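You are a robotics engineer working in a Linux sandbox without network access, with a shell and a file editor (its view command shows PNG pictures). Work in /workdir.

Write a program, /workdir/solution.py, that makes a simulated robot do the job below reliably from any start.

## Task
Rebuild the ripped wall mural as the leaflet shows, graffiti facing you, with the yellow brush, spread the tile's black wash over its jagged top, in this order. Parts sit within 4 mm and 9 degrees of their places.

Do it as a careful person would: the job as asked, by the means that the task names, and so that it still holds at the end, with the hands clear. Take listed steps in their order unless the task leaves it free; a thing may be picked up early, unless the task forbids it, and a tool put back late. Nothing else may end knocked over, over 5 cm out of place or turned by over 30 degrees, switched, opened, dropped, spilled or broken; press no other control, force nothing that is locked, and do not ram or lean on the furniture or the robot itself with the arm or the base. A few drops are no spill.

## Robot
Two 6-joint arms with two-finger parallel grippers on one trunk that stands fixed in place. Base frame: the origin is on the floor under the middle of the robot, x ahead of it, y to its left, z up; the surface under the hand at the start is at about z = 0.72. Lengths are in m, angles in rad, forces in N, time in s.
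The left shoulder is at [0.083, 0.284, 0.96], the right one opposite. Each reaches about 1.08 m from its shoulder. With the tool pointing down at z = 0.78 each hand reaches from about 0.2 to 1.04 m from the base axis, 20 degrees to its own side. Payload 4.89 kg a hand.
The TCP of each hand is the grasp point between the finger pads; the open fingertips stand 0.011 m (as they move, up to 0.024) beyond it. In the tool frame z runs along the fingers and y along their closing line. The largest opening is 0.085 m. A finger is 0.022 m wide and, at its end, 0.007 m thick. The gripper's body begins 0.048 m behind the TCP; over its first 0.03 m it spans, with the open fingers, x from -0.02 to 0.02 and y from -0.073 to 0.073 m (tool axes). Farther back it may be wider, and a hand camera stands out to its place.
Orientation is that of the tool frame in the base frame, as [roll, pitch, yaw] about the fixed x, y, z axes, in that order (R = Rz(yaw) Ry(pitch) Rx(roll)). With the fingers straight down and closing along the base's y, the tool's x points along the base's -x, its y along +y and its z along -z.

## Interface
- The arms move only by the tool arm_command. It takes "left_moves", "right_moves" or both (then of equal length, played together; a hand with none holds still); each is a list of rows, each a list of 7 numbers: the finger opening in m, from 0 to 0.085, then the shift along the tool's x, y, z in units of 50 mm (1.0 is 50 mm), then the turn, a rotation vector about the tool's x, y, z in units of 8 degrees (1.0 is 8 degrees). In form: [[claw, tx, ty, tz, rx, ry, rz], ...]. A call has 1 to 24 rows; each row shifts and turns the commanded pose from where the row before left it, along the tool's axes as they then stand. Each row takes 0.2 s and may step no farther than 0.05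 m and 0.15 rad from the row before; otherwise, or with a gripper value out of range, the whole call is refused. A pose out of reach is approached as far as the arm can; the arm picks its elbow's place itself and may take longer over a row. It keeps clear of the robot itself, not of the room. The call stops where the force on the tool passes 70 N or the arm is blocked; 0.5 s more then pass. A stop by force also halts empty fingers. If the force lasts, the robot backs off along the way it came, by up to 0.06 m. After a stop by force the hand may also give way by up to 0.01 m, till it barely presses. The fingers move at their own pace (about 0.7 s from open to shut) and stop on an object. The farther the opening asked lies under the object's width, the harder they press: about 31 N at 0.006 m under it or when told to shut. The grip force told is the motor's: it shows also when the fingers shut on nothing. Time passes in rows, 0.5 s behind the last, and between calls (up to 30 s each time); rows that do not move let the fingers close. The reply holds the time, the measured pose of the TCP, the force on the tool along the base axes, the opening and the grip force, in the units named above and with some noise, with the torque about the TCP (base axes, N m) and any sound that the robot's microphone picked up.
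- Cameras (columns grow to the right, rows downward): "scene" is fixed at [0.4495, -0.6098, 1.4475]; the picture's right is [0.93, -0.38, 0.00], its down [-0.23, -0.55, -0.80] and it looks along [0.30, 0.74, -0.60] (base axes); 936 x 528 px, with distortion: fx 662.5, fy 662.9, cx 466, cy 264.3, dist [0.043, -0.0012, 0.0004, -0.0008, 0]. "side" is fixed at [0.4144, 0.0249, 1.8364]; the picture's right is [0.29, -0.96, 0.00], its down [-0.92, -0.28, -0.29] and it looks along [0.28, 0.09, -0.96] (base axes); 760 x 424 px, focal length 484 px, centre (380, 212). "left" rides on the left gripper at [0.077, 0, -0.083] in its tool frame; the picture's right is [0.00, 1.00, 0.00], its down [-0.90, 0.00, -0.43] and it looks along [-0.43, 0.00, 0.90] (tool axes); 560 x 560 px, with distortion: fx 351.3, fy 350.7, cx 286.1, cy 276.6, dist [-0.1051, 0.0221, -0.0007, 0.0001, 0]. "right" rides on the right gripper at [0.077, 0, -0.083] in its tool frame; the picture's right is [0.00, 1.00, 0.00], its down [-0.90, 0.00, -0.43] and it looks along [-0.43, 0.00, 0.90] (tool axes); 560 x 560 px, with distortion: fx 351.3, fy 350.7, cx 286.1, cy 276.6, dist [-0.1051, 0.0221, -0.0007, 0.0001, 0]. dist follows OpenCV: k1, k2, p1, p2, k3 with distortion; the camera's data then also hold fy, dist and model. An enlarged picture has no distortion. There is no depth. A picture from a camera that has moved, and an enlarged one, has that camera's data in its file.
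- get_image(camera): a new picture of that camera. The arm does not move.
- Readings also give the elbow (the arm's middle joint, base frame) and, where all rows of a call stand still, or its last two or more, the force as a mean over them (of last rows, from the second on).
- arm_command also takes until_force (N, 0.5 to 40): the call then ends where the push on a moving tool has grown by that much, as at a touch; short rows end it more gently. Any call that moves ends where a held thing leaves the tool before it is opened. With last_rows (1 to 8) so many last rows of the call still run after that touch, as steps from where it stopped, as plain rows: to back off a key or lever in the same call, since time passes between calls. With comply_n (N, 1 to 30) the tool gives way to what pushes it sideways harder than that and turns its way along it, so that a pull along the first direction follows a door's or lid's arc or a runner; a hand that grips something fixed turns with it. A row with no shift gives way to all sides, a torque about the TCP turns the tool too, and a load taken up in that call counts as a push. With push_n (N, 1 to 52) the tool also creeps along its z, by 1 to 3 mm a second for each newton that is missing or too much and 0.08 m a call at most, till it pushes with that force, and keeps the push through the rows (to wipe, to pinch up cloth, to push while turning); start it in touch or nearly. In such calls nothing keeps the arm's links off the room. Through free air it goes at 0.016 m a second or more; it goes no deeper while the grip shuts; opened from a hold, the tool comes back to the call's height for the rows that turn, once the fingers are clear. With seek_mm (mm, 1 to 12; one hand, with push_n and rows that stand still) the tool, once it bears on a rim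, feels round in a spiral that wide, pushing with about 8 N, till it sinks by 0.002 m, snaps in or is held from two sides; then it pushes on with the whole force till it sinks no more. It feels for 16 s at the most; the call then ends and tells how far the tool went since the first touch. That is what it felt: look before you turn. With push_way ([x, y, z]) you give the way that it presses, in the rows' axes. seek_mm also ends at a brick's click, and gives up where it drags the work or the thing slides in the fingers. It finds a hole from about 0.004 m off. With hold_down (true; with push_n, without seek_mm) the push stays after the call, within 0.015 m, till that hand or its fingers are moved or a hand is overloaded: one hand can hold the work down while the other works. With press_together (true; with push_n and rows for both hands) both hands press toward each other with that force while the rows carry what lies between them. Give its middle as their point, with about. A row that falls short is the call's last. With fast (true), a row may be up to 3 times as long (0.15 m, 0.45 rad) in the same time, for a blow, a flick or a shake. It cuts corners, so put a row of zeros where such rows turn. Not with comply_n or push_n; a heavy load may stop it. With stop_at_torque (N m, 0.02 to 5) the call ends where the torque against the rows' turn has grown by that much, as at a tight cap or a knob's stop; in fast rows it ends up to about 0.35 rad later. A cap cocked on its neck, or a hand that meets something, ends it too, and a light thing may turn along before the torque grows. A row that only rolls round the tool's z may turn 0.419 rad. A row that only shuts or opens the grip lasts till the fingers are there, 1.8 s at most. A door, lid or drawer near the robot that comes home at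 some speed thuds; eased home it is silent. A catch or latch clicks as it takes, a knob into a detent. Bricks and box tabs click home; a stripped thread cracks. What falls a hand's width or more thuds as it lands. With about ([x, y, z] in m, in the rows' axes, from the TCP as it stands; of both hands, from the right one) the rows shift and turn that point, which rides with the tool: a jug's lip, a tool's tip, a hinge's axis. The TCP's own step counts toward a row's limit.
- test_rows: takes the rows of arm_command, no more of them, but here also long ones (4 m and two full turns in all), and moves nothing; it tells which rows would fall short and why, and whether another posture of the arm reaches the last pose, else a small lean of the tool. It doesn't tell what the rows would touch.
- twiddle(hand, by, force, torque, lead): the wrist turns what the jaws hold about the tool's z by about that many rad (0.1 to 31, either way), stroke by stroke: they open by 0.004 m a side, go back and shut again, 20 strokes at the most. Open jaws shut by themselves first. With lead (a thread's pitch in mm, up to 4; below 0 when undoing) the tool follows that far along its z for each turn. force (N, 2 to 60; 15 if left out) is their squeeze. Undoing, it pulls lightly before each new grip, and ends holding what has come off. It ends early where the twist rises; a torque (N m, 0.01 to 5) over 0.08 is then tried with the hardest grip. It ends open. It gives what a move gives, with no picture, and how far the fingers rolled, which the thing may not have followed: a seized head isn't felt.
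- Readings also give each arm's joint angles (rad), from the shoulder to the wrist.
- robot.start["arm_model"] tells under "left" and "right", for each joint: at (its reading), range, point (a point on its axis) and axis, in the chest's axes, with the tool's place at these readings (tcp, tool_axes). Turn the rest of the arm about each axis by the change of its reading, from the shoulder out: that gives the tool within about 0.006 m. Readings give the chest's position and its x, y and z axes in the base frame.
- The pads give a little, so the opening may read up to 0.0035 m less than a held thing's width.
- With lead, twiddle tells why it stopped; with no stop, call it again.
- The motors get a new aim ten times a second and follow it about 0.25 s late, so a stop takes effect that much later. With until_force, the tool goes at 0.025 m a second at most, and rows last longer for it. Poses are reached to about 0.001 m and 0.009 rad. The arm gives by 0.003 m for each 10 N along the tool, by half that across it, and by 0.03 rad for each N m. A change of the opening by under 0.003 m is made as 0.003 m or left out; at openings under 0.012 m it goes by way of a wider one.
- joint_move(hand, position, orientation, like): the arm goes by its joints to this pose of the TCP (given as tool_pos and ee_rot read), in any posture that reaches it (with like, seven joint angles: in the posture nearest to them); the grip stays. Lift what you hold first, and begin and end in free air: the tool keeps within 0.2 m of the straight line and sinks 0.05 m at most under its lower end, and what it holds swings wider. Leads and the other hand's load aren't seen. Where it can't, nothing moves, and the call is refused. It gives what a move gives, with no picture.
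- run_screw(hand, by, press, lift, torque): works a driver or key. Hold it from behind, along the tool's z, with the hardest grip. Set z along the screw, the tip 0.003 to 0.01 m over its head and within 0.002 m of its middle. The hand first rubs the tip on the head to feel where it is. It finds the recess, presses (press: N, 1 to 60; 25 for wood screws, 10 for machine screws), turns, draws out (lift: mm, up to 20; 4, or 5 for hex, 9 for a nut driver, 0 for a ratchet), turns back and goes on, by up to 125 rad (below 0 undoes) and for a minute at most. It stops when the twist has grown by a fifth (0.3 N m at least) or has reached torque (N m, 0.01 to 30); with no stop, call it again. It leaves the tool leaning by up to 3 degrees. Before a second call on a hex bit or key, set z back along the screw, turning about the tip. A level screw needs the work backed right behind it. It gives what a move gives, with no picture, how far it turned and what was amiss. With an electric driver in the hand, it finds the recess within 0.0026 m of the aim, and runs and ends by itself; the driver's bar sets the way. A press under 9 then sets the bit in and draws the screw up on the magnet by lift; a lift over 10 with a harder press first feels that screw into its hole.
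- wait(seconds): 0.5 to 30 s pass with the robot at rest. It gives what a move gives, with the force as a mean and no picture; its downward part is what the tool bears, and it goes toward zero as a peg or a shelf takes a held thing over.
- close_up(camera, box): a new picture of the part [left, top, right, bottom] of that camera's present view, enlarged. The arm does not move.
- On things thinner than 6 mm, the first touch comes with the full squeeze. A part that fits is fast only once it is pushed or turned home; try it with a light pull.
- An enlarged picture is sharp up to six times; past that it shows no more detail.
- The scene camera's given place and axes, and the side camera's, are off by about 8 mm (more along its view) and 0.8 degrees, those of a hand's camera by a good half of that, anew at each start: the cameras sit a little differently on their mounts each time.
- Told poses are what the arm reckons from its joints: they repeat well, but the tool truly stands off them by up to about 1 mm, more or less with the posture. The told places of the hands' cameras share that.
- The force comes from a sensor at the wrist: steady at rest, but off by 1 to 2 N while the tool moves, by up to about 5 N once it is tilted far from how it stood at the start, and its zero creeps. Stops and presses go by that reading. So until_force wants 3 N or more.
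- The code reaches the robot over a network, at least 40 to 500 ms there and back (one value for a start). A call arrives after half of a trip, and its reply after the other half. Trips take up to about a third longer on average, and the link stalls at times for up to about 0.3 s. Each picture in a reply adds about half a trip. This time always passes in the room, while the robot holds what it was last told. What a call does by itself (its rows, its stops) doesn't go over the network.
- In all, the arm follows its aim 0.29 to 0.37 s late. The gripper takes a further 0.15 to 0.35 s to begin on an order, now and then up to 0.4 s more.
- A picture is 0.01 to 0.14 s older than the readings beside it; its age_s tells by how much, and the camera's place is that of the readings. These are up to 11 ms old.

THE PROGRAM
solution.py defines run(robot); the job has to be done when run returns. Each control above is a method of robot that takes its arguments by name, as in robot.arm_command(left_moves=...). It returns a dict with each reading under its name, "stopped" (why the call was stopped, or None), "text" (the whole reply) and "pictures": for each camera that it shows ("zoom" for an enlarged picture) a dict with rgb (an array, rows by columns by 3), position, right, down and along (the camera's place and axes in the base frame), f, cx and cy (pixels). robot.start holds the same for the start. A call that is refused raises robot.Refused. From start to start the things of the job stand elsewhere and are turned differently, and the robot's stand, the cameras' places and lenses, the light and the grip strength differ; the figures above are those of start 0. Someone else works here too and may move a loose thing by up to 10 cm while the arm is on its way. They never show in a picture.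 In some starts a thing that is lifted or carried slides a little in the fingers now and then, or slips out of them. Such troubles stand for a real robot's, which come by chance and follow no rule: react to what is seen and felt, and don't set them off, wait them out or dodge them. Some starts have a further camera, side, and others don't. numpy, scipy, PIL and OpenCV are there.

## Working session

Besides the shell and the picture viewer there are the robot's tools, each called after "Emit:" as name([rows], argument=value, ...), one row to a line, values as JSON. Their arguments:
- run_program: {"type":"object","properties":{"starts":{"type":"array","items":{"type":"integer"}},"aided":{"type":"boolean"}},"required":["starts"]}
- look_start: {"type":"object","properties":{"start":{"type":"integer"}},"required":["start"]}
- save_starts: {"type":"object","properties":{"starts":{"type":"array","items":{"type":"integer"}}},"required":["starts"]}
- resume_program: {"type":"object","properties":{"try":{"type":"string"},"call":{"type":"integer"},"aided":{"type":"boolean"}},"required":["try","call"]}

Start 0 reads:
t: 0.0
left_tool_pos: [0.534, 0.3641, 1.128]
left_ee_rot: [3.142, -0.002, 3.142]
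left_contact_force: [0.0, 0.0, 0.0]
left_torque: [0.0, 0.0, 0.0]
left_gripper_width: 0.0852
left_grip_force: 0.0
left_joint angles: [-0.168, -0.079, 0.0, 1.684, 1.604, 1.573, -0.166]
left_elbow: [0.0281, 0.4081, 1.384]
right_tool_pos: [0.5491, -0.1127, 1.0531]
right_ee_rot: [-3.141, 0.0, -3.141]
right_contact_force: [0.0, 0.0, 0.0]
right_torque: [0.0, 0.0, 0.0]
right_gripper_width: 0.0852
right_grip_force: 0.0
right_joint angles: [0.326, 0.187, 0.0, 1.597, 1.784, 1.571, 0.326]
right_elbow: [0.132, -0.3882, 1.3779]
chest position: [0.0002, -0.0, 0.96]
chest axes: [[1.0, 0.0, 0.0], [0.0, 1.0, 0.0], [0.0, 0.0, 1.0]]
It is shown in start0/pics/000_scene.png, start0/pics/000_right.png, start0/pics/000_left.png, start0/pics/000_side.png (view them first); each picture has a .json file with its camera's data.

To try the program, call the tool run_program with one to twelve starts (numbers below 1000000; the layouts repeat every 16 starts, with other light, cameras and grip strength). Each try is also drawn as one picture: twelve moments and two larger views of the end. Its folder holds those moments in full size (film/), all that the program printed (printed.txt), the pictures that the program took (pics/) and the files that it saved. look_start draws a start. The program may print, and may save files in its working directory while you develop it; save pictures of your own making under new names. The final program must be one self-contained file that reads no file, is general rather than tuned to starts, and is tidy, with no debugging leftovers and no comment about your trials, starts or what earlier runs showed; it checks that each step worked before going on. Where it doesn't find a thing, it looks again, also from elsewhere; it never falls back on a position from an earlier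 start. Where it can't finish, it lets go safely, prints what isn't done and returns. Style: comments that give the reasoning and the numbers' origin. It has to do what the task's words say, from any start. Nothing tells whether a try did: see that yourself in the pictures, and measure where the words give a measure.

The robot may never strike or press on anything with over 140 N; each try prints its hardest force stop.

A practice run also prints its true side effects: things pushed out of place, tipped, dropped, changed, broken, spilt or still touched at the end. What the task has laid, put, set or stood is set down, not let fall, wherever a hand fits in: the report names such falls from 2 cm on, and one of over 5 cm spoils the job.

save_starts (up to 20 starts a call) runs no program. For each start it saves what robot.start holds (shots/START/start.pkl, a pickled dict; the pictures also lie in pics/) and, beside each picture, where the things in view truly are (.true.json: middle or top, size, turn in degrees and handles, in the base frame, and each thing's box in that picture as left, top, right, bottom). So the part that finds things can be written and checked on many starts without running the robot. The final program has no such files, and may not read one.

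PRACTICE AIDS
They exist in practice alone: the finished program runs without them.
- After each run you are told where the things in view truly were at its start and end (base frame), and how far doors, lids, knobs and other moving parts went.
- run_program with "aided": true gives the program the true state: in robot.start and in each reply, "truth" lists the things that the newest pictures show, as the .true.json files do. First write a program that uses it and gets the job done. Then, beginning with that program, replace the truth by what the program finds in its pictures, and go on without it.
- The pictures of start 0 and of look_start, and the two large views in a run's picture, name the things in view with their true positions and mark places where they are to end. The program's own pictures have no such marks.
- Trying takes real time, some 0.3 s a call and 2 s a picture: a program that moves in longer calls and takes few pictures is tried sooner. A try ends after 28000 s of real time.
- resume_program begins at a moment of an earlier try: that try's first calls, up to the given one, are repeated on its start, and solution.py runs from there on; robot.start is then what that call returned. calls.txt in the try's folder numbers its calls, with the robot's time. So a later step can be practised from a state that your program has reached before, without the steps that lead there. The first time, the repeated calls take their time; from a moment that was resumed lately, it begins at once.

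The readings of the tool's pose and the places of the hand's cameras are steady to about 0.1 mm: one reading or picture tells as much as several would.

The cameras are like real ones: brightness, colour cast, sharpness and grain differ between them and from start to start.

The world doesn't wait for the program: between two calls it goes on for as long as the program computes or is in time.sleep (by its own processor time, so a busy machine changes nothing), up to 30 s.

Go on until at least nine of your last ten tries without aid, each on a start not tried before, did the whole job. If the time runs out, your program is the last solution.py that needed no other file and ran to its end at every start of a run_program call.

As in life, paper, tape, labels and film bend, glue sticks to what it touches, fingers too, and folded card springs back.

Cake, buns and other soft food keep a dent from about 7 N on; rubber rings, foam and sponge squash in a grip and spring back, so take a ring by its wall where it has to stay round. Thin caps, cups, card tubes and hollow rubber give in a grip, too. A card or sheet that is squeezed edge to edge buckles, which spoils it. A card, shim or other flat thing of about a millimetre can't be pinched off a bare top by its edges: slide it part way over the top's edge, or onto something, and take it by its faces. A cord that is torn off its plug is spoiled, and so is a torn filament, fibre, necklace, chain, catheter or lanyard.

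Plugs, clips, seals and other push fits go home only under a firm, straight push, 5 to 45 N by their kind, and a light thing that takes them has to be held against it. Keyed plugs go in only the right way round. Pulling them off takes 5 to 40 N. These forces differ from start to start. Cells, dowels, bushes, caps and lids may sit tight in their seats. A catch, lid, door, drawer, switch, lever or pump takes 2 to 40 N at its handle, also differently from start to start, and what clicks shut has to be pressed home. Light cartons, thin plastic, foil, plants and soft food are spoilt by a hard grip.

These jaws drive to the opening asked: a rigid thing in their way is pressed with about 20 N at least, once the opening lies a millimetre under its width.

```bash
cd /workdir; ls -laR . | head -50; cat start0/pics/*.json; nproc; free -g; python3 -c "import cv2, scipy, numpy; print(cv2.__version__, scipy.__version__, numpy.__version__)"; pip list 2>/dev/null
```

```text
.:
total 16
drwxr-xr-x  4 agent agent 4096 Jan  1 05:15 .
drwxr-xr-x 22 root  root  4096 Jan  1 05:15 ..
drwxr-xr-x  2 agent agent 4096 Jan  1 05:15 pics
drwxr-xr-x  3 agent agent 4096 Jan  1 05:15 start0

./pics:
total 8
drwxr-xr-x 2 agent agent 4096 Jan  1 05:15 .
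drwxr-xr-x 4 agent agent 4096 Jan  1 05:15 ..

./start0:
total 12
drwxr-xr-x 3 agent agent 4096 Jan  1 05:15 .
drwxr-xr-x 4 agent agent 4096 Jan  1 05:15 ..
drwxr-xr-x 2 agent agent 4096 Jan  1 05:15 pics

./start0/pics:
total 1844
drwxr-xr-x 2 agent agent   4096 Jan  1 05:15 .
drwxr-xr-x 3 agent agent   4096 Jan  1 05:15 ..
-rw-r--r-- 1 agent agent    272 Jan  1  1970 000_left.json
-rw-r--r-- 1 agent agent 365854 Jan  1  1970 000_left.png
-rw-r--r-- 1 agent agent    273 Jan  1  1970 000_right.json
-rw-r--r-- 1 agent agent 404974 Jan  1  1970 000_right.png
-rw-r--r-- 1 agent agent    277 Jan  1  1970 000_scene.json
-rw-r--r-- 1 agent agent 603926 Jan  1  1970 000_scene.png
-rw-r--r-- 1 agent agent    194 Jan  1  1970 000_side.json
-rw-r--r-- 1 agent agent 480176 Jan  1  1970 000_side.png
{"position": [0.458, 0.363, 1.2112], "right": [0.0007, 1.0, 0.0021], "down": [0.9029, -0.0016, 0.4299], "along": [0.4299, 0.0016, -0.9029], "f": 351.3, "cx": 286.1, "cy": 276.6, "fy": 350.7, "dist": [-0.1051, 0.0221, -0.0007, 0.0001, 0], "model": "radial", "age_s": 0.082}{"position": [0.4723, -0.113, 1.1349], "right": [0.0011, 1.0, 0.001], "down": [0.9023, -0.0015, 0.4312], "along": [0.4312, 0.0005, -0.9023], "f": 351.3, "cx": 286.1, "cy": 276.6, "fy": 350.7, "dist": [-0.1051, 0.0221, -0.0007, 0.0001, 0], "model": "radial", "age_s": 0.089}{"position": [0.4495, -0.6098, 1.4475], "right": [0.9257, -0.3783, 0.0], "down": [-0.2258, -0.5524, -0.8025], "along": [0.3036, 0.7428, -0.5967], "f": 662.5, "cx": 466.0, "cy": 264.3, "fy": 662.9, "dist": [0.043, -0.0012, 0.0004, -0.0008, 0], "model": "radial", "age_s": 0.084}{"position": [0.4144, 0.0249, 1.8364], "right": [0.2945, -0.9556, 0.0], "down": [-0.915, -0.282, -0.2885], "along": [0.2757, 0.085, -0.9575], "f": 484.1, "cx": 380.0, "cy": 212.0,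 "age_s": 0.09}2
               total        used        free      shared  buff/cache   available
Mem:               3           0           3           0           0           3
Swap:              0           0           0
4.12.0 1.16.1 2.3.5
```

View /workdir/start0/pics/000_scene.png

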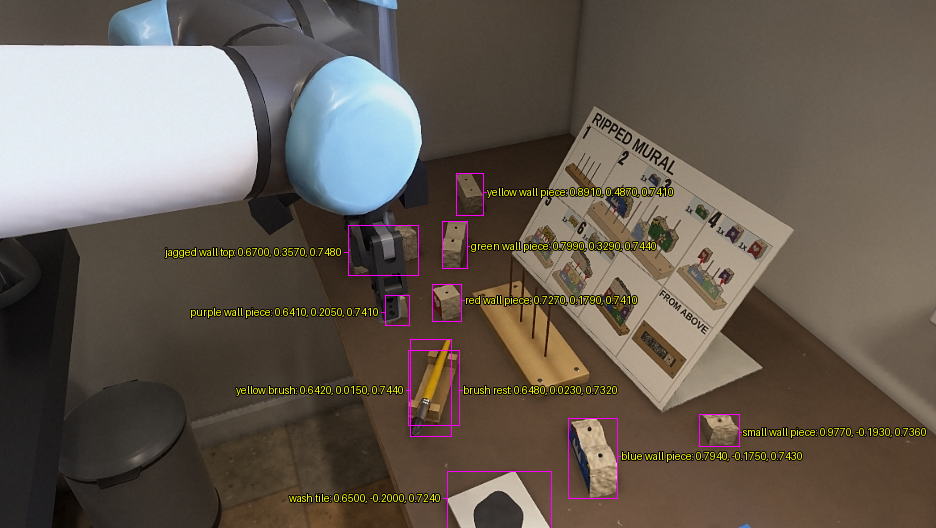

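View /workdir/start0/pics/000_right.png

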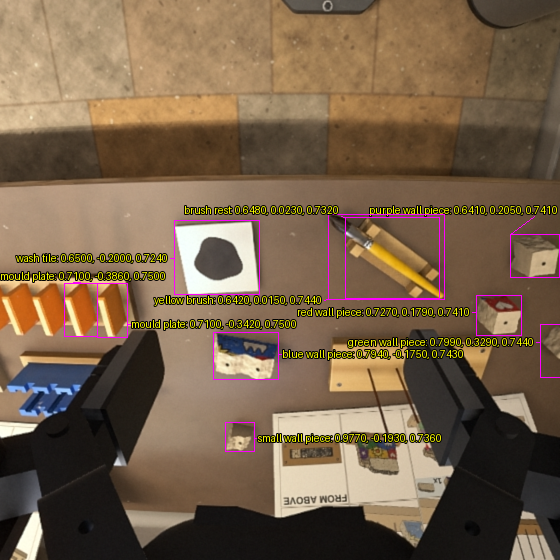

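View /workdir/start0/pics/000_left.png

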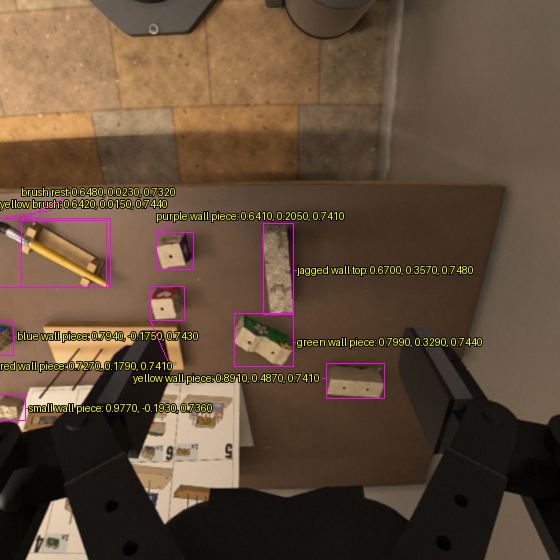

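View /workdir/start0/pics/000_side.png

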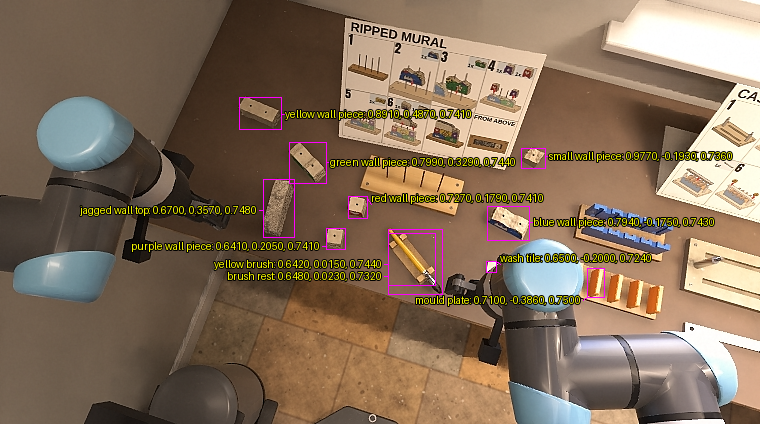

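Emit:
save_starts(starts=[0,1,2,3,4,5,6,7,8,9,10,11,12,13,14,15])

```text
shots/0: start.pkl, pics/000_scene.true.json, pics/000_right.true.json, pics/000_left.true.json, pics/000_side.true.json
shots/1: start.pkl, pics/000_scene.true.json, pics/000_right.true.json, pics/000_left.true.json, pics/000_side.true.json
shots/2: start.pkl, pics/000_scene.true.json, pics/000_right.true.json, pics/000_left.true.json, pics/000_side.true.json
shots/3: start.pkl, pics/000_scene.true.json, pics/000_right.true.json, pics/000_left.true.json, pics/000_side.true.json
shots/4: start.pkl, pics/000_scene.true.json, pics/000_right.true.json, pics/000_left.true.json, pics/000_side.true.json
shots/5: start.pkl, pics/000_scene.true.json, pics/000_right.true.json, pics/000_left.true.json, pics/000_side.true.json
shots/6: start.pkl, pics/000_scene.true.json, pics/000_right.true.json, pics/000_left.true.json, pics/000_side.true.json
shots/7: start.pkl, pics/000_scene.true.json, pics/000_right.true.json, pics/000_left.true.json, pics/000_side.true.json
shots/8: start.pkl, pics/000_scene.true.json, pics/000_right.true.json, pics/000_left.true.json, pics/000_side.true.json
shots/9: start.pkl, pics/000_scene.true.json, pics/000_right.true.json, pics/000_left.true.json, pics/000_side.true.json
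shots/10: start.pkl, pics/000_scene.true.json, pics/000_right.true.json, pics/000_left.true.json, pics/000_side.true.json
shots/11: start.pkl, pics/000_scene.true.json, pics/000_right.true.json, pics/000_left.true.json, pics/000_side.true.json
shots/12: start.pkl, pics/000_scene.true.json, pics/000_right.true.json, pics/000_left.true.json, pics/000_side.true.json
shots/13: start.pkl, pics/000_scene.true.json, pics/000_right.true.json, pics/000_left.true.json, pics/000_side.true.json
shots/14: start.pkl, pics/000_scene.true.json, pics/000_right.true.json, pics/000_left.true.json, pics/000_side.true.json
shots/15: start.pkl, pics/000_scene.true.json, pics/000_right.true.json, pics/000_left.true.json, pics/000_side.true.json
```

```bash
cd /workdir; ls -R shots | head -40; cat shots/0/pics/*scene*.true.json
```

```text
shots:
0
1
10
11
12
13
14
15
2
3
4
5
6
7
8
9

shots/0:
pics
start.pkl

shots/0/pics:
000_left.json
000_left.png
000_left.true.json
000_right.json
000_right.png
000_right.true.json
000_scene.json
000_scene.png
000_scene.true.json
000_side.json
000_side.png
000_side.true.json

shots/1:
pics
start.pkl

{"time_s": 0.0, "things": [{"name": "blue wall piece", "centre": [0.794, -0.175, 0.743], "size": [0.091, 0.034, 0.046], "yaw": -102.0, "tilt": 0, "foot_top_z": [0.72, 0.766], "box": [568, 418, 617, 498]}, {"name": "green wall piece", "centre": [0.799, 0.329, 0.744], "size": [0.092, 0.034, 0.048], "yaw": -120.0, "tilt": 0, "foot_top_z": [0.72, 0.768], "box": [442, 221, 467, 268]}, {"name": "red wall piece", "centre": [0.727, 0.179, 0.741], "size": [0.039, 0.034, 0.042], "yaw": -86.0, "tilt": 0, "foot_top_z": [0.72, 0.762], "box": [432, 284, 461, 321]}, {"name": "purple wall piece", "centre": [0.641, 0.205, 0.741], "size": [0.041, 0.034, 0.042], "yaw": -171.0, "tilt":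 0, "foot_top_z": [0.72, 0.762], "box": [385, 295, 409, 325]}, {"name": "yellow wall piece", "centre": [0.891, 0.487, 0.741], "size": [0.094, 0.034, 0.042], "yaw": 83.0, "tilt": 0, "foot_top_z": [0.72, 0.762], "box": [456, 173, 483, 215]}, {"name": "small wall piece", "centre": [0.977, -0.193, 0.736], "size": [0.037, 0.034, 0.032], "yaw": 72.0, "tilt": 0, "foot_top_z": [0.72, 0.752], "box": [699, 414, 739, 446]}, {"name": "jagged wall top", "centre": [0.67, 0.357, 0.748], "size": [0.12, 0.034, 0.056], "yaw": 4.0, "tilt": 0, "foot_top_z": [0.72, 0.776], "box": [348, 225, 418, 275]}, {"name": "yellow brush", "centre": [0.642, 0.015, 0.744], "size": [0.19, 0.016, 0.016], "yaw": -125.0, "tilt": 1, "foot_top_z": [0.734, 0.754], "box": [410, 339, 451, 436]}, {"name": "wash tile", "centre": [0.65, -0.2, 0.724], "size": [0.096, 0.096, 0.008], "yaw": -87.0, "tilt": 0, "foot_top_z": [0.72, 0.728], "box": [447, 471, 551, 530]}, {"name": "brush rest", "centre": [0.648, 0.023, 0.732], "size": [0.12, 0.044, 0.024], "yaw": -125.0, "tilt": 0, "foot_top_z": [0.72, 0.744], "box": [408, 350, 459, 425]}, {"name": "mould plate", "centre": [0.71, -0.342, 0.75], "size": [0.01, 0.059, 0.05], "yaw": -90.0, "tilt": 0, "foot_top_z": [0.725, 0.775]}, {"name": "mould plate", "centre": [0.71, -0.386, 0.75], "size": [0.01, 0.059, 0.05], "yaw": -90.0, "tilt": 0, "foot_top_z": [0.725, 0.775]}]}
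```

```bash
cd /workdir; cat > t1.py <<'E'
import json,glob,pickle,numpy as np
for s in range(16):
    th={}
    for f in glob.glob(f'shots/{s}/pics/*.true.json'):
        for t in json.load(open(f))['things']:
            th[t['name']]=t
    st=pickle.load(open(f'shots/{s}/start.pkl','rb'))
    print('==',s,list(st['pictures']),st['left_tool_pos'],st['right_tool_pos'],st['chest position'])
    for n,t in sorted(th.items()):
        print('  ',n,t['centre'],t['size'],t['yaw'],t['tilt'],t['foot_top_z'],{k:v for k,v in t.items() if k not in('name','centre','size','yaw','tilt','foot_top_z','box')} or '')
    if s==2: break
print({k:v for k,v in st.items() if k!='pictures'})
for c,p in st['pictures'].items(): print(c,{k:v for k,v in p.items() if k!='rgb'})
E
python3 t1.py
```

```text
== 0 ['scene', 'right', 'left', 'side'] [0.534, 0.3641, 1.128] [0.5491, -0.1127, 1.0531] [0.0002, -0.0, 0.96]
   blue wall piece [0.794, -0.175, 0.743] [0.091, 0.034, 0.046] -102.0 0 [0.72, 0.766] 
   brush rest [0.648, 0.023, 0.732] [0.12, 0.044, 0.024] -125.0 0 [0.72, 0.744] 
   green wall piece [0.799, 0.329, 0.744] [0.092, 0.034, 0.048] -120.0 0 [0.72, 0.768] 
   jagged wall top [0.67, 0.357, 0.748] [0.12, 0.034, 0.056] 4.0 0 [0.72, 0.776] 
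   mould plate [0.71, -0.386, 0.75] [0.01, 0.059, 0.05] -90.0 0 [0.725, 0.775] 
   purple wall piece [0.641, 0.205, 0.741] [0.041, 0.034, 0.042] -171.0 0 [0.72, 0.762] 
   red wall piece [0.727, 0.179, 0.741] [0.039, 0.034, 0.042] -86.0 0 [0.72, 0.762] 
   small wall piece [0.977, -0.193, 0.736] [0.037, 0.034, 0.032] 72.0 0 [0.72, 0.752] 
   wash tile [0.65, -0.2, 0.724] [0.096, 0.096, 0.008] -87.0 0 [0.72, 0.728] 
   yellow brush [0.642, 0.015, 0.744] [0.19, 0.016, 0.016] -125.0 1 [0.734, 0.754] 
   yellow wall piece [0.891, 0.487, 0.741] [0.094, 0.034, 0.042] 83.0 0 [0.72, 0.762] 
== 1 ['scene', 'right', 'left', 'side'] [0.5352, 0.3402, 1.0869] [0.6225, -0.1642, 1.0773] [0.0001, 0.0001, 0.96]
   blue wall piece [0.805, -0.185, 0.743] [0.091, 0.034, 0.046] -2.0 0 [0.72, 0.766] 
   brush rest [0.625, 0.061, 0.732] [0.12, 0.044, 0.024] -72.0 0 [0.72, 0.744] 
   green wall piece [0.742, 0.169, 0.744] [0.092, 0.034, 0.048] -125.0 0 [0.72, 0.768] 
   jagged wall top [0.825, 0.362, 0.748] [0.12, 0.034, 0.056] 85.0 0 [0.72, 0.776] 
   mould plate [0.71, -0.436, 0.75] [0.01, 0.059, 0.05] -90.0 0 [0.725, 0.775] 
   purple wall piece [0.659, 0.211, 0.741] [0.041, 0.034, 0.042] -175.0 0 [0.72, 0.762] 
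   red wall piece [0.731, -0.051, 0.741] [0.039, 0.034, 0.042] -111.0 0 [0.72, 0.762] 
   small wall piece [0.828, -0.246, 0.736] [0.037, 0.034, 0.032] -52.0 0 [0.72, 0.752] 
   wash tile [0.65, -0.25, 0.724] [0.096, 0.096, 0.008] -87.0 0 [0.72, 0.728] 
   yellow brush [0.628, 0.052, 0.744] [0.19, 0.016, 0.016] -72.0 1 [0.734, 0.754] 
   yellow wall piece [0.871, 0.213, 0.741] [0.094, 0.034, 0.042] 47.0 0 [0.72, 0.762] 
== 2 ['scene', 'right', 'left', 'side'] [0.5445, 0.2668, 1.0436] [0.5335, -0.171, 1.1163] [-0.0001, 0.0001, 0.9599]
   blue wall piece [0.925, -0.197, 0.743] [0.091, 0.034, 0.046] -94.0 0 [0.72, 0.766] 
   brush rest [0.655, -0.045, 0.732] [0.12, 0.044, 0.024] -53.0 0 [0.72, 0.744] 
   green wall piece [0.785, 0.237, 0.744] [0.092, 0.034, 0.048] -111.0 0 [0.72, 0.768] 
   jagged wall top [0.66, 0.279, 0.748] [0.12, 0.034, 0.056] -128.0 0 [0.72, 0.776] 
   purple wall piece [0.876, 0.182, 0.741] [0.041, 0.034, 0.042] -147.0 0 [0.72, 0.762] 
   red wall piece [0.623, 0.145, 0.741] [0.039, 0.034, 0.042] -174.0 0 [0.72, 0.762] 
   small wall piece [0.922, 0.076, 0.736] [0.037, 0.034, 0.032] -65.0 0 [0.72, 0.752] 
   wash tile [0.65, -0.25, 0.724] [0.096, 0.096, 0.008] -87.0 0 [0.72, 0.728] 
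   yellow brush [0.661, -0.052, 0.744] [0.19, 0.016, 0.016] -53.0 1 [0.734, 0.754] 
   yellow wall piece [0.89, 0.352, 0.741] [0.094, 0.034, 0.042] 37.0 0 [0.72, 0.762] 
{'stopped': None, 'text': 't: 0.0\nleft_tool_pos: [0.5445, 0.2668, 1.0436]\nleft_ee_rot: [-3.141, 0.0, -3.141]\nleft_contact_force: [0.0, 0.0, 0.0]\nleft_torque: [0.0, 0.0, 0.0]\nleft_gripper_width: 0.0851\nleft_grip_force: 0.0\nleft_joint angles: [0.04, 0.026, 0.0, 1.801, 1.827, 1.571, 0.04]\nleft_elbow: [0.0708, 0.413, 1.385]\nright_tool_pos: [0.5335, -0.171, 1.1163]\nright_ee_rot: [-3.141, 0.0, -3.141]\nright_contact_force: [0.0, 0.0, 0.0]\nright_torque: [0.0, 0.0, 0.0]\nright_gripper_width: 0.0851\nright_grip_force: 0.1\nright_joint angles: [0.23, 0.063, 0.0, 1.574, 1.637, 1.571, 0.23]\nright_elbow: [0.084, -0.407, 1.3841]\nchest position: [-0.0001, 0.0001, 0.9599]\nchest axes: [[1.0, 0.0, 0.0], [0.0, 1.0, 0.0], [0.0, 0.0, 1.0]]', 't': 0.0, 'left_tool_pos': [0.5445, 0.2668, 1.0436], 'left_ee_rot': [-3.141, 0.0, -3.141], 'left_contact_force': [0.0, 0.0, 0.0], 'left_torque': [0.0, 0.0, 0.0], 'left_gripper_width': 0.0851, 'left_grip_force': 0.0, 'left_joint angles': [0.04, 0.026, 0.0, 1.801, 1.827, 1.571, 0.04], 'left_elbow': [0.0708, 0.413, 1.385], 'right_tool_pos': [0.5335, -0.171, 1.1163], 'right_ee_rot': [-3.141, 0.0, -3.141], 'right_contact_force': [0.0, 0.0, 0.0], 'right_torque': [0.0, 0.0, 0.0], 'right_gripper_width': 0.0851, 'right_grip_force': 0.1, 'right_joint angles': [0.23, 0.063, 0.0, 1.574, 1.637, 1.571, 0.23], 'right_elbow': [0.084, -0.407, 1.3841], 'chest position': [-0.0001, 0.0001, 0.9599], 'chest axes': [[1.0, 0.0, 0.0], [0.0, 1.0, 0.0], [0.0, 0.0, 1.0]], 'arm_model': {'left': {'at': [0.03979, 0.02583, 0.0, 1.80066, 1.82649, 1.5708, 0.04014], 'range': [[-2.96706, 2.96706], [-1.65806,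 1.95477], [0.0, 0.0], [0.03491, 2.86234], [-1.15192, 4.76475], [-2.96706, 2.96706], [-3.05433, 3.05433]], 'point': [[0.06, 0.42, 0.0], [0.0545, 0.2821, 0.0], [0.0545, 0.2821, 0.0], [0.0707, 0.4126, 0.4249], [0.4497, 0.3975, 0.3257], [0.4446, 0.2706, 0.3257], [0.5445, 0.2666, 0.2257]], 'axis': [[0.0, 0.0, -1.0], [0.0398, 0.9992, 0.0], [0.0, 0.0, 0.0], [0.0398, 0.9992, 0.0], [-0.0398, -0.9992, 0.0], [0.9992, -0.0398, -0.0001], [0.0001, -0.0001, 1.0]], 'slides': [False, False, False, False, False, False, False], 'tcp': [0.5445, 0.2666, 0.0836], 'tool_axes': [[-1.0, -0.0003, 0.0001], [-0.0003, 1.0, 0.0001], [-0.0001, 0.0001, -1.0]]}, 'right': {'at': [0.23073, 0.06283, 0.0, 1.57359, 1.63642, 1.57062, 0.23038], 'range': [[-2.96706, 2.96706], [-1.65806, 1.95477], [0.0, 0.0], [0.03491, 2.86234], [-1.15192, 4.76475], [-2.96706, 2.96706], [-3.05433, 3.05433]], 'point': [[0.06, -0.42, 0.0], [0.0285, -0.2857, 0.0], [0.0285, -0.2857, 0.0], [0.0844, -0.4071, 0.4242], [0.4652, -0.3176, 0.3984], [0.4362, -0.194, 0.3984], [0.5335, -0.1711, 0.2984]], 'axis': [[0.0, 0.0, 1.0], [-0.2286, 0.9735, 0.0], [0.0, 0.0, 0.0], [-0.2286, 0.9735, 0.0], [0.2286, -0.9735, 0.0], [-0.9735, -0.2286, 0.0001], [-0.0001, 0.0001, -1.0]], 'slides': [False, False, False, False, False, False, False], 'tcp': [0.5335, -0.1711, 0.1564], 'tool_axes': [[-1.0, -0.0003, 0.0001], [-0.0003, 1.0, 0.0001], [-0.0001, 0.0001, -1.0]]}}}
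scene {'position': array([ 0.2898, -0.8654,  1.6255]), 'right': array([ 0.9119, -0.4105,  0.    ]), 'down': array([-0.2342, -0.5203, -0.8212]), 'along': array([ 0.3371,  0.7488, -0.5706]), 'f': 695.5, 'cx': 466.0, 'cy': 264.3, 'fy': 695.8, 'dist': array([ 0.043 , -0.0012,  0.0004, -0.0008,  0.    ]), 'model': 'radial', 'age_s': 0.11}
right {'position': array([ 0.4567, -0.171 ,  1.1983]), 'right': array([-1.3e-03,  1.0e+00, -1.0e-04]), 'down': array([0.9029, 0.0011, 0.4299]), 'along': array([ 4.299e-01,  6.000e-04, -9.029e-01]), 'f': 351.3, 'cx': 286.1, 'cy': 276.6, 'fy': 350.7, 'dist': array([-1.051e-01,  2.210e-02, -7.000e-04,  1.000e-04,  0.000e+00]), 'model': 'radial', 'age_s': 0.113}
left {'position': array([0.4672, 0.2676, 1.1268]), 'right': array([-1.5e-03,  1.0e+00, -2.0e-04]), 'down': array([0.9029, 0.0014, 0.43  ]), 'along': array([ 4.300e-01,  5.000e-04, -9.029e-01]), 'f': 351.3, 'cx': 286.1, 'cy': 276.6, 'fy': 350.7, 'dist': array([-1.051e-01,  2.210e-02, -7.000e-04,  1.000e-04,  0.000e+00]), 'model': 'radial', 'age_s': 0.122}
side {'position': array([ 0.5313, -0.0303,  1.7922]), 'right': array([ 0.4484, -0.8938,  0.    ]), 'down': array([-0.8737, -0.4383, -0.2109]), 'along': array([ 0.1885,  0.0946, -0.9775]), 'f': 453.9, 'cx': 380.0, 'cy': 212.0, 'age_s': 0.094}
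```

```bash
cd /workdir; cat > t2.py <<'E'
import cv2,numpy as np,os
ims=[]
for s in range(16):
    im=cv2.imread(f'shots/{s}/pics/000_side.png')
    if im is None: im=np.zeros((424,760,3),np.uint8)
    print(s,im.shape)
    im=cv2.resize(im,(760,424))
    cv2.putText(im,str(s),(10,30),0,1,(0,255,0),2)
    ims.append(im)
for k in range(2):
    cv2.imwrite(f'pics/m{k}.png',np.vstack([np.hstack(ims[k*8+i*2:k*8+i*2+2]) for i in range(4)]))
E
python3 t2.py
```

```text
0 (424, 760, 3)
1 (424, 760, 3)
2 (424, 760, 3)
3 (424, 760, 3)
4 (424, 760, 3)
5 (424, 760, 3)
6 (424, 760, 3)
7 (424, 760, 3)
8 (424, 760, 3)
9 (424, 760, 3)
10 (424, 760, 3)
11 (424, 760, 3)
12 (424, 760, 3)
13 (424, 760, 3)
14 (424, 760, 3)
15 (424, 760, 3)
```

View /workdir/pics/m0.png

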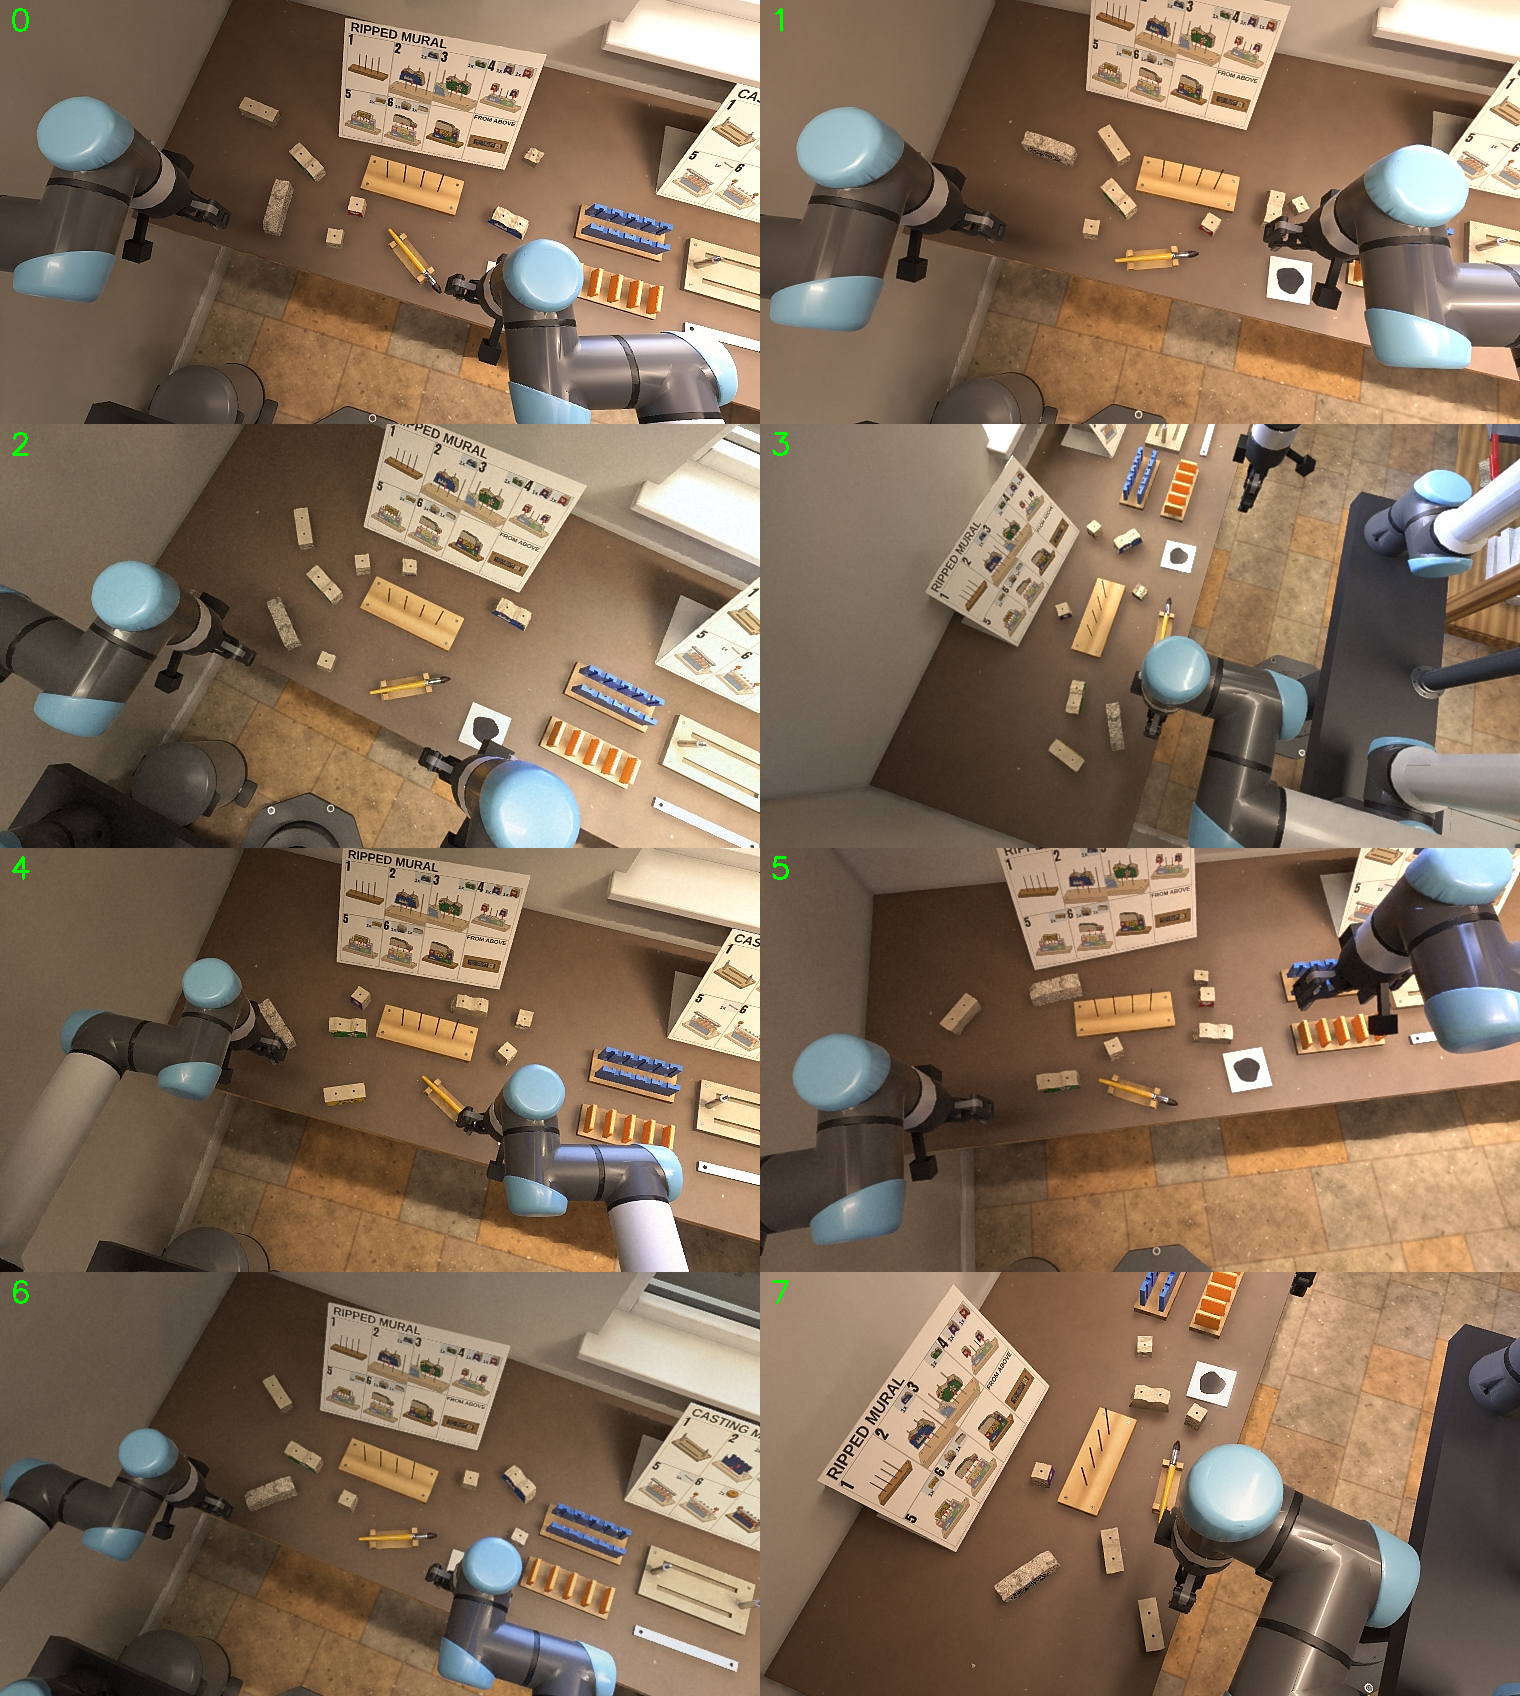

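View /workdir/pics/m1.png

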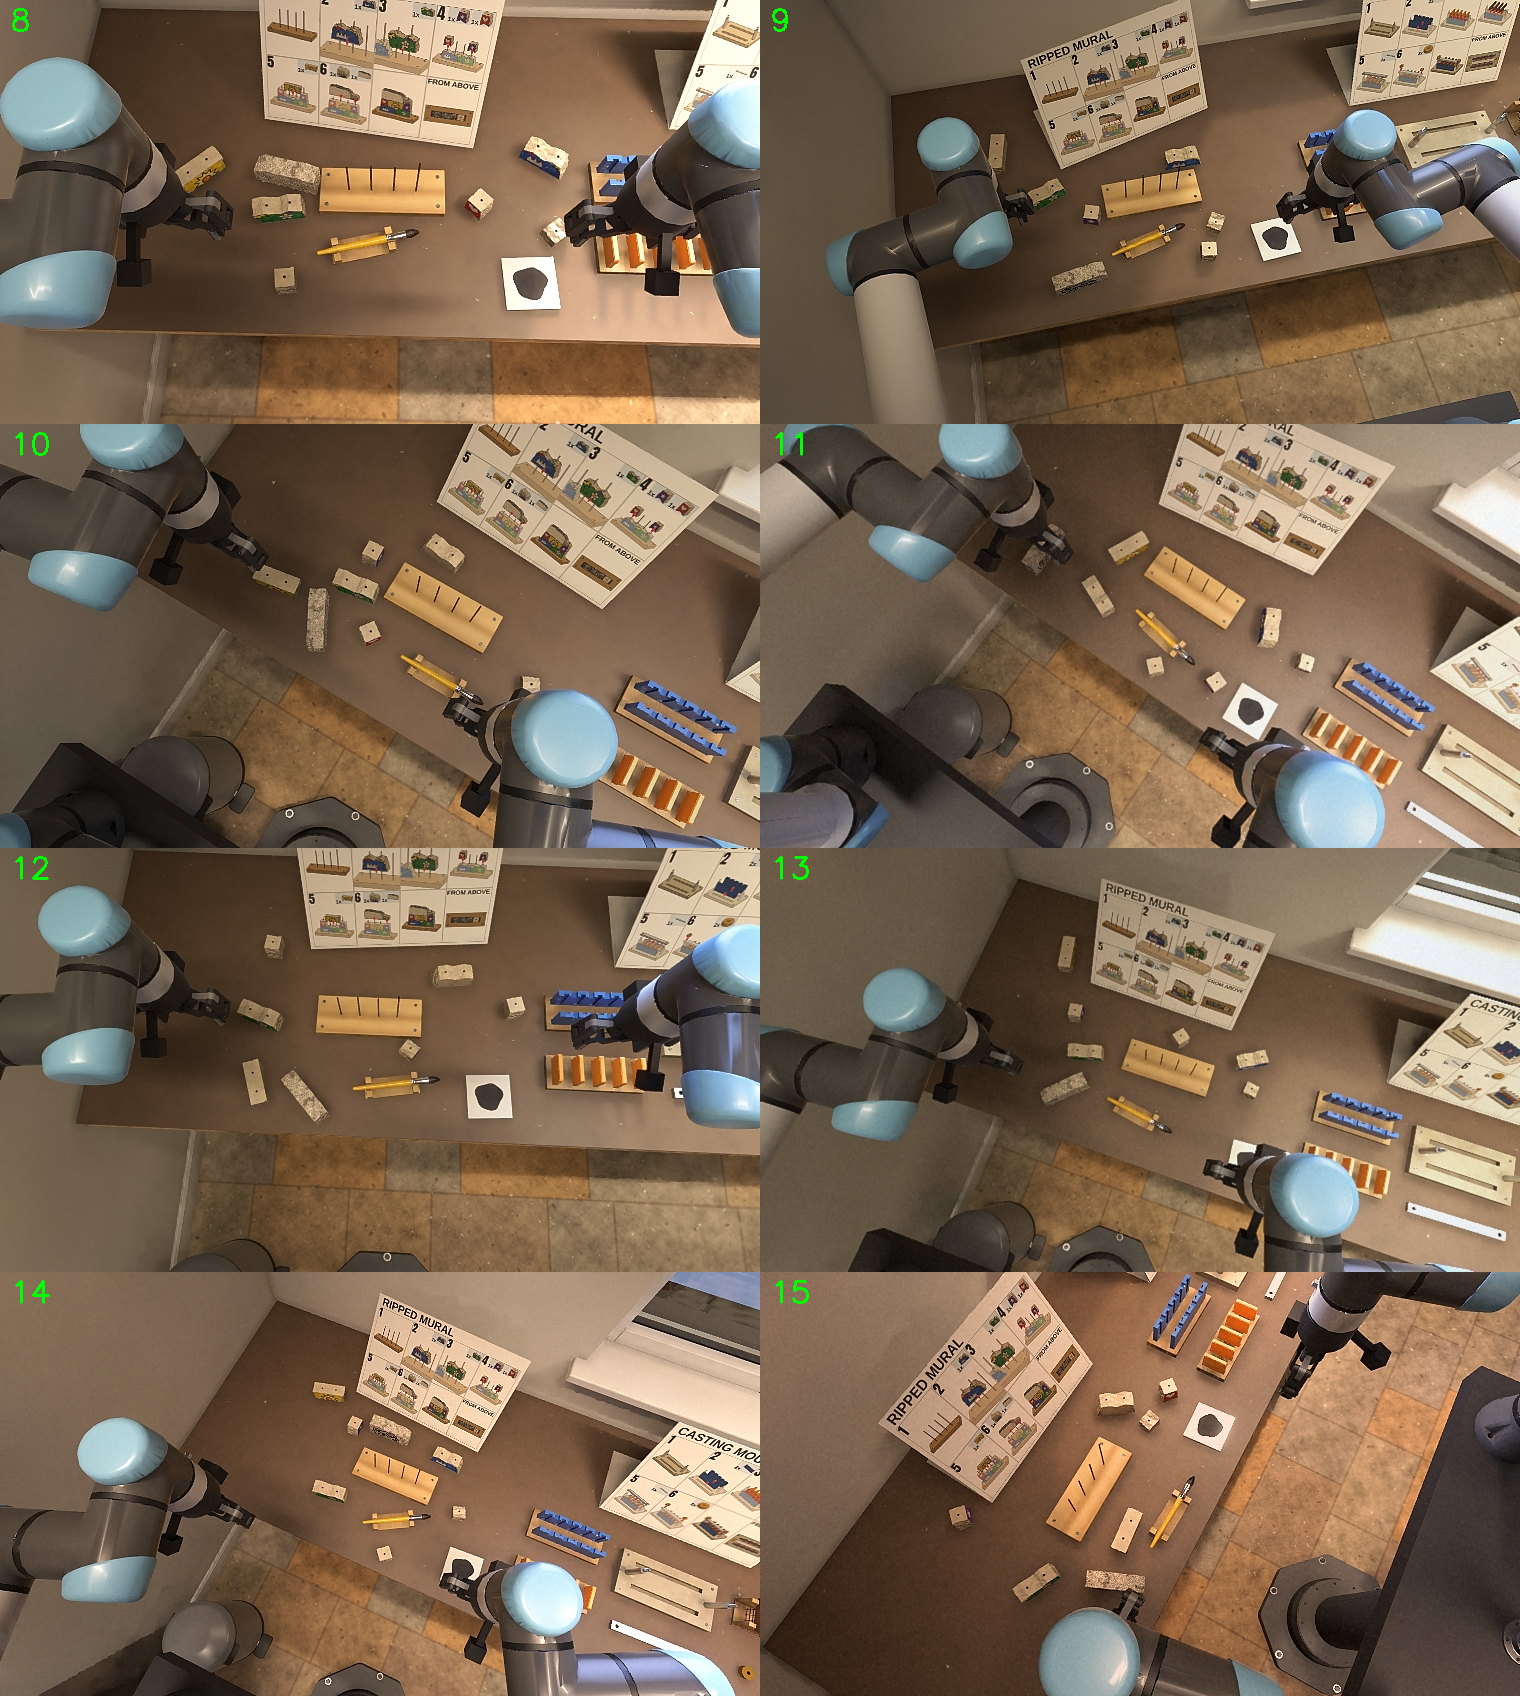

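```bash
cd /workdir; cat > t3.py <<'E'
import json,glob,pickle,numpy as np
names=set()
for s in range(16):
    th={}
    for f in glob.glob(f'shots/{s}/pics/*.true.json'):
        for t in json.load(open(f))['things']:
            th[t['name']]=t
    names|=set(th)
    print(s,' | '.join(f"{n.split()[0][:3]}{n.split()[1][:1]} {t['centre'][0]:.3f},{t['centre'][1]:.3f},{t['yaw']:.0f}" for n,t in sorted(th.items()) if 'mould' not in n))
print(names)
E
python3 t3.py
cat > solution.py <<'E'
import numpy as np, cv2
def run(robot):
    def save(n,r,c='zoom'):
        cv2.imwrite(n+'.png', r['pictures'][c]['rgb'][...,::-1])
        print(n,{k:v for k,v in r['pictures'][c].items() if k!='rgb'}, r['pictures'][c]['rgb'].shape)
    r=robot.close_up(camera='side',box=[335,10,555,175]); save('leaf',r); print(r['text'])
    r=robot.close_up(camera='side',box=[340,35,450,105]); save('leaf1',r)
    r=robot.close_up(camera='side',box=[435,50,545,120]); save('leaf2',r)
    r=robot.close_up(camera='side',box=[335,85,445,155]); save('leaf3',r)
    r=robot.close_up(camera='side',box=[415,100,525,170]); save('leaf4',r)
    r=robot.close_up(camera='side',box=[350,145,480,225]); save('base',r)
    r=robot.close_up(camera='right',box=[200,320,300,400]); save('blue',r)
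    r=robot.get_image(camera='right'); print(r['text'])
    r=robot.arm_command(right_moves=[[0.085,0,0,0,0,0,0]]); print(r['text'], list(r['pictures']))
E
```

```text
0 bluw 0.794,-0.175,-102 | brur 0.648,0.023,-125 | grew 0.799,0.329,-120 | jagw 0.670,0.357,4 | purw 0.641,0.205,-171 | redw 0.727,0.179,-86 | smaw 0.977,-0.193,72 | wast 0.650,-0.200,-87 | yelb 0.642,0.015,-125 | yelw 0.891,0.487,83
1 bluw 0.805,-0.185,-2 | brur 0.625,0.061,-72 | grew 0.742,0.169,-125 | jagw 0.825,0.362,85 | purw 0.659,0.211,-175 | redw 0.731,-0.051,-111 | smaw 0.828,-0.246,-52 | wast 0.650,-0.250,-87 | yelb 0.628,0.052,-72 | yelw 0.871,0.213,47
2 bluw 0.925,-0.197,-94 | brur 0.655,-0.045,-53 | grew 0.785,0.237,-111 | jagw 0.660,0.279,-128 | purw 0.876,0.182,-147 | redw 0.623,0.145,-174 | smaw 0.922,0.076,-65 | wast 0.650,-0.250,-87 | yelb 0.661,-0.052,-53 | yelw 0.890,0.352,37
3 bluw 0.816,-0.197,-131 | brur 0.624,0.054,-83 | grew 0.800,0.314,-82 | jagw 0.671,0.357,-64 | purw 0.925,0.088,-142 | redw 0.929,-0.202,154 | smaw 0.727,-0.042,161 | wast 0.650,-0.200,-87 | yelb 0.625,0.045,-83 | yelw 0.769,0.465,-18
4 bluw 0.914,-0.064,96 | brur 0.664,-0.071,-120 | grew 0.777,0.207,-76 | jagw 0.735,0.376,48 | purw 0.863,0.202,-110 | redw 0.817,-0.175,60 | smaw 0.919,-0.201,180 | wast 0.650,-0.250,-87 | yelb 0.660,-0.079,-120 | yelw 0.613,0.165,-66
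5 bluw 0.743,-0.182,80 | brur 0.628,0.019,-115 | grew 0.669,0.186,-88 | jagw 0.897,0.178,-83 | plah 0.710,-0.480,-90 | purw 0.734,0.054,-162 | redw 0.837,-0.183,-97 | smaw 0.896,-0.179,-13 | wast 0.650,-0.250,-87 | yelb 0.624,0.010,-115 | yelw 0.860,0.406,139
6 bluw 0.908,-0.295,-120 | brur 0.663,-0.058,-65 | grew 0.768,0.228,-97 | jagw 0.649,0.263,-47 | plah 0.710,-0.480,-90 | purw 0.705,0.081,86 | redw 0.869,-0.177,97 | smaw 0.781,-0.336,-6 | wast 0.650,-0.250,-87 | yelb 0.668,-0.066,-65 | yelw 0.900,0.363,55
7 bluw 0.767,-0.156,11 | brur 0.659,0.025,-82 | grew 0.717,0.196,-60 | jagw 0.852,0.301,57 | purw 0.915,0.095,-83 | redw 0.656,-0.149,77 | smaw 0.827,-0.284,108 | wast 0.650,-0.250,-87 | yelb 0.661,0.015,-82 | yelw 0.596,0.302,121
8 bluw 0.896,-0.243,-122 | brur 0.712,0.103,-76 | grew 0.777,0.261,-81 | jagw 0.847,0.251,-104 | plah 0.710,-0.430,-90 | purw 0.643,0.238,-173 | redw 0.795,-0.112,-135 | smaw 0.745,-0.251,126 | wast 0.650,-0.200,-87 | yelb 0.714,0.094,-76 | yelw 0.851,0.419,-48
9 bluw 0.849,-0.027,-90 | brur 0.649,0.110,-78 | grew 0.815,0.324,-68 | jagw 0.588,0.276,99 | plah 0.660,-0.430,-90 | purw 0.739,0.224,-108 | redw 0.596,-0.030,-10 | smaw 0.664,-0.066,147 | wast 0.600,-0.200,-87 | yelb 0.651,0.101,-78 | yelw 0.949,0.428,169
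10 bluw 0.872,0.128,83 | brur 0.635,0.009,-90 | grew 0.716,0.248,-82 | jagw 0.612,0.277,28 | purw 0.795,0.254,2 | redw 0.644,0.170,-36 | smaw 0.717,-0.160,25 | wast 0.600,-0.200,-87 | yelb 0.635,-0.001,-90 | yelw 0.642,0.394,-81
11 bluw 0.839,-0.180,-156 | brur 0.680,0.019,-99 | grew 0.668,0.194,-113 | jagw 0.689,0.371,-177 | purw 0.607,-0.011,47 | redw 0.657,-0.145,-112 | smaw 0.816,-0.295,-73 | wast 0.650,-0.250,-87 | yelb 0.678,0.009,-99 | yelw 0.807,0.204,-24
12 bluw 0.925,-0.117,96 | grew 0.808,0.314,-109 | jagw 0.628,0.198,-138 | plah 0.710,-0.430,-90 | purw 0.982,0.301,174 | redw 0.854,-0.254,14 | smaw 0.746,-0.024,-34 | wast 0.650,-0.200,-87 | yelb 0.665,0.003,-81 | yelw 0.652,0.305,-162
13 bluw 0.860,-0.188,-60 | brur 0.625,0.061,-99 | grew 0.736,0.241,-74 | jagw 0.624,0.258,-46 | purw 0.834,0.307,8 | redw 0.858,0.014,51 | smaw 0.783,-0.206,-10 | wast 0.600,-0.250,-87 | yelb 0.624,0.051,-99 | yelw 0.992,0.394,12
14 bluw 0.926,0.098,-94 | brur 0.697,0.174,-61 | grew 0.699,0.369,-82 | jagw 0.942,0.287,89 | plah 0.710,-0.280,-90 | purw 0.915,0.391,-1 | redw 0.600,0.158,-140 | smaw 0.792,0.014,19 | wast 0.650,-0.050,-87 | yelb 0.702,0.165,-61 | yelw 0.986,0.510,-75
15 bluw 0.873,-0.088,35 | brur 0.630,0.090,-93 | grew 0.809,0.356,-114 | jagw 0.663,0.275,23 | plah 0.710,-0.380,-90 | purw 1.033,0.316,-42 | redw 0.778,-0.181,-131 | smaw 0.780,-0.088,74 | wast 0.650,-0.150,-87 | yelb 0.629,0.080,-93 | yelw 0.696,0.168,-84
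{'purple wall piece', 'mould side', 'wash tile', 'plate holder', 'yellow brush', 'blue wall piece', 'jagged wall top', 'yellow wall piece', 'mould plate', 'red wall piece', 'brush rest', 'green wall piece', 'small wall piece'}
```

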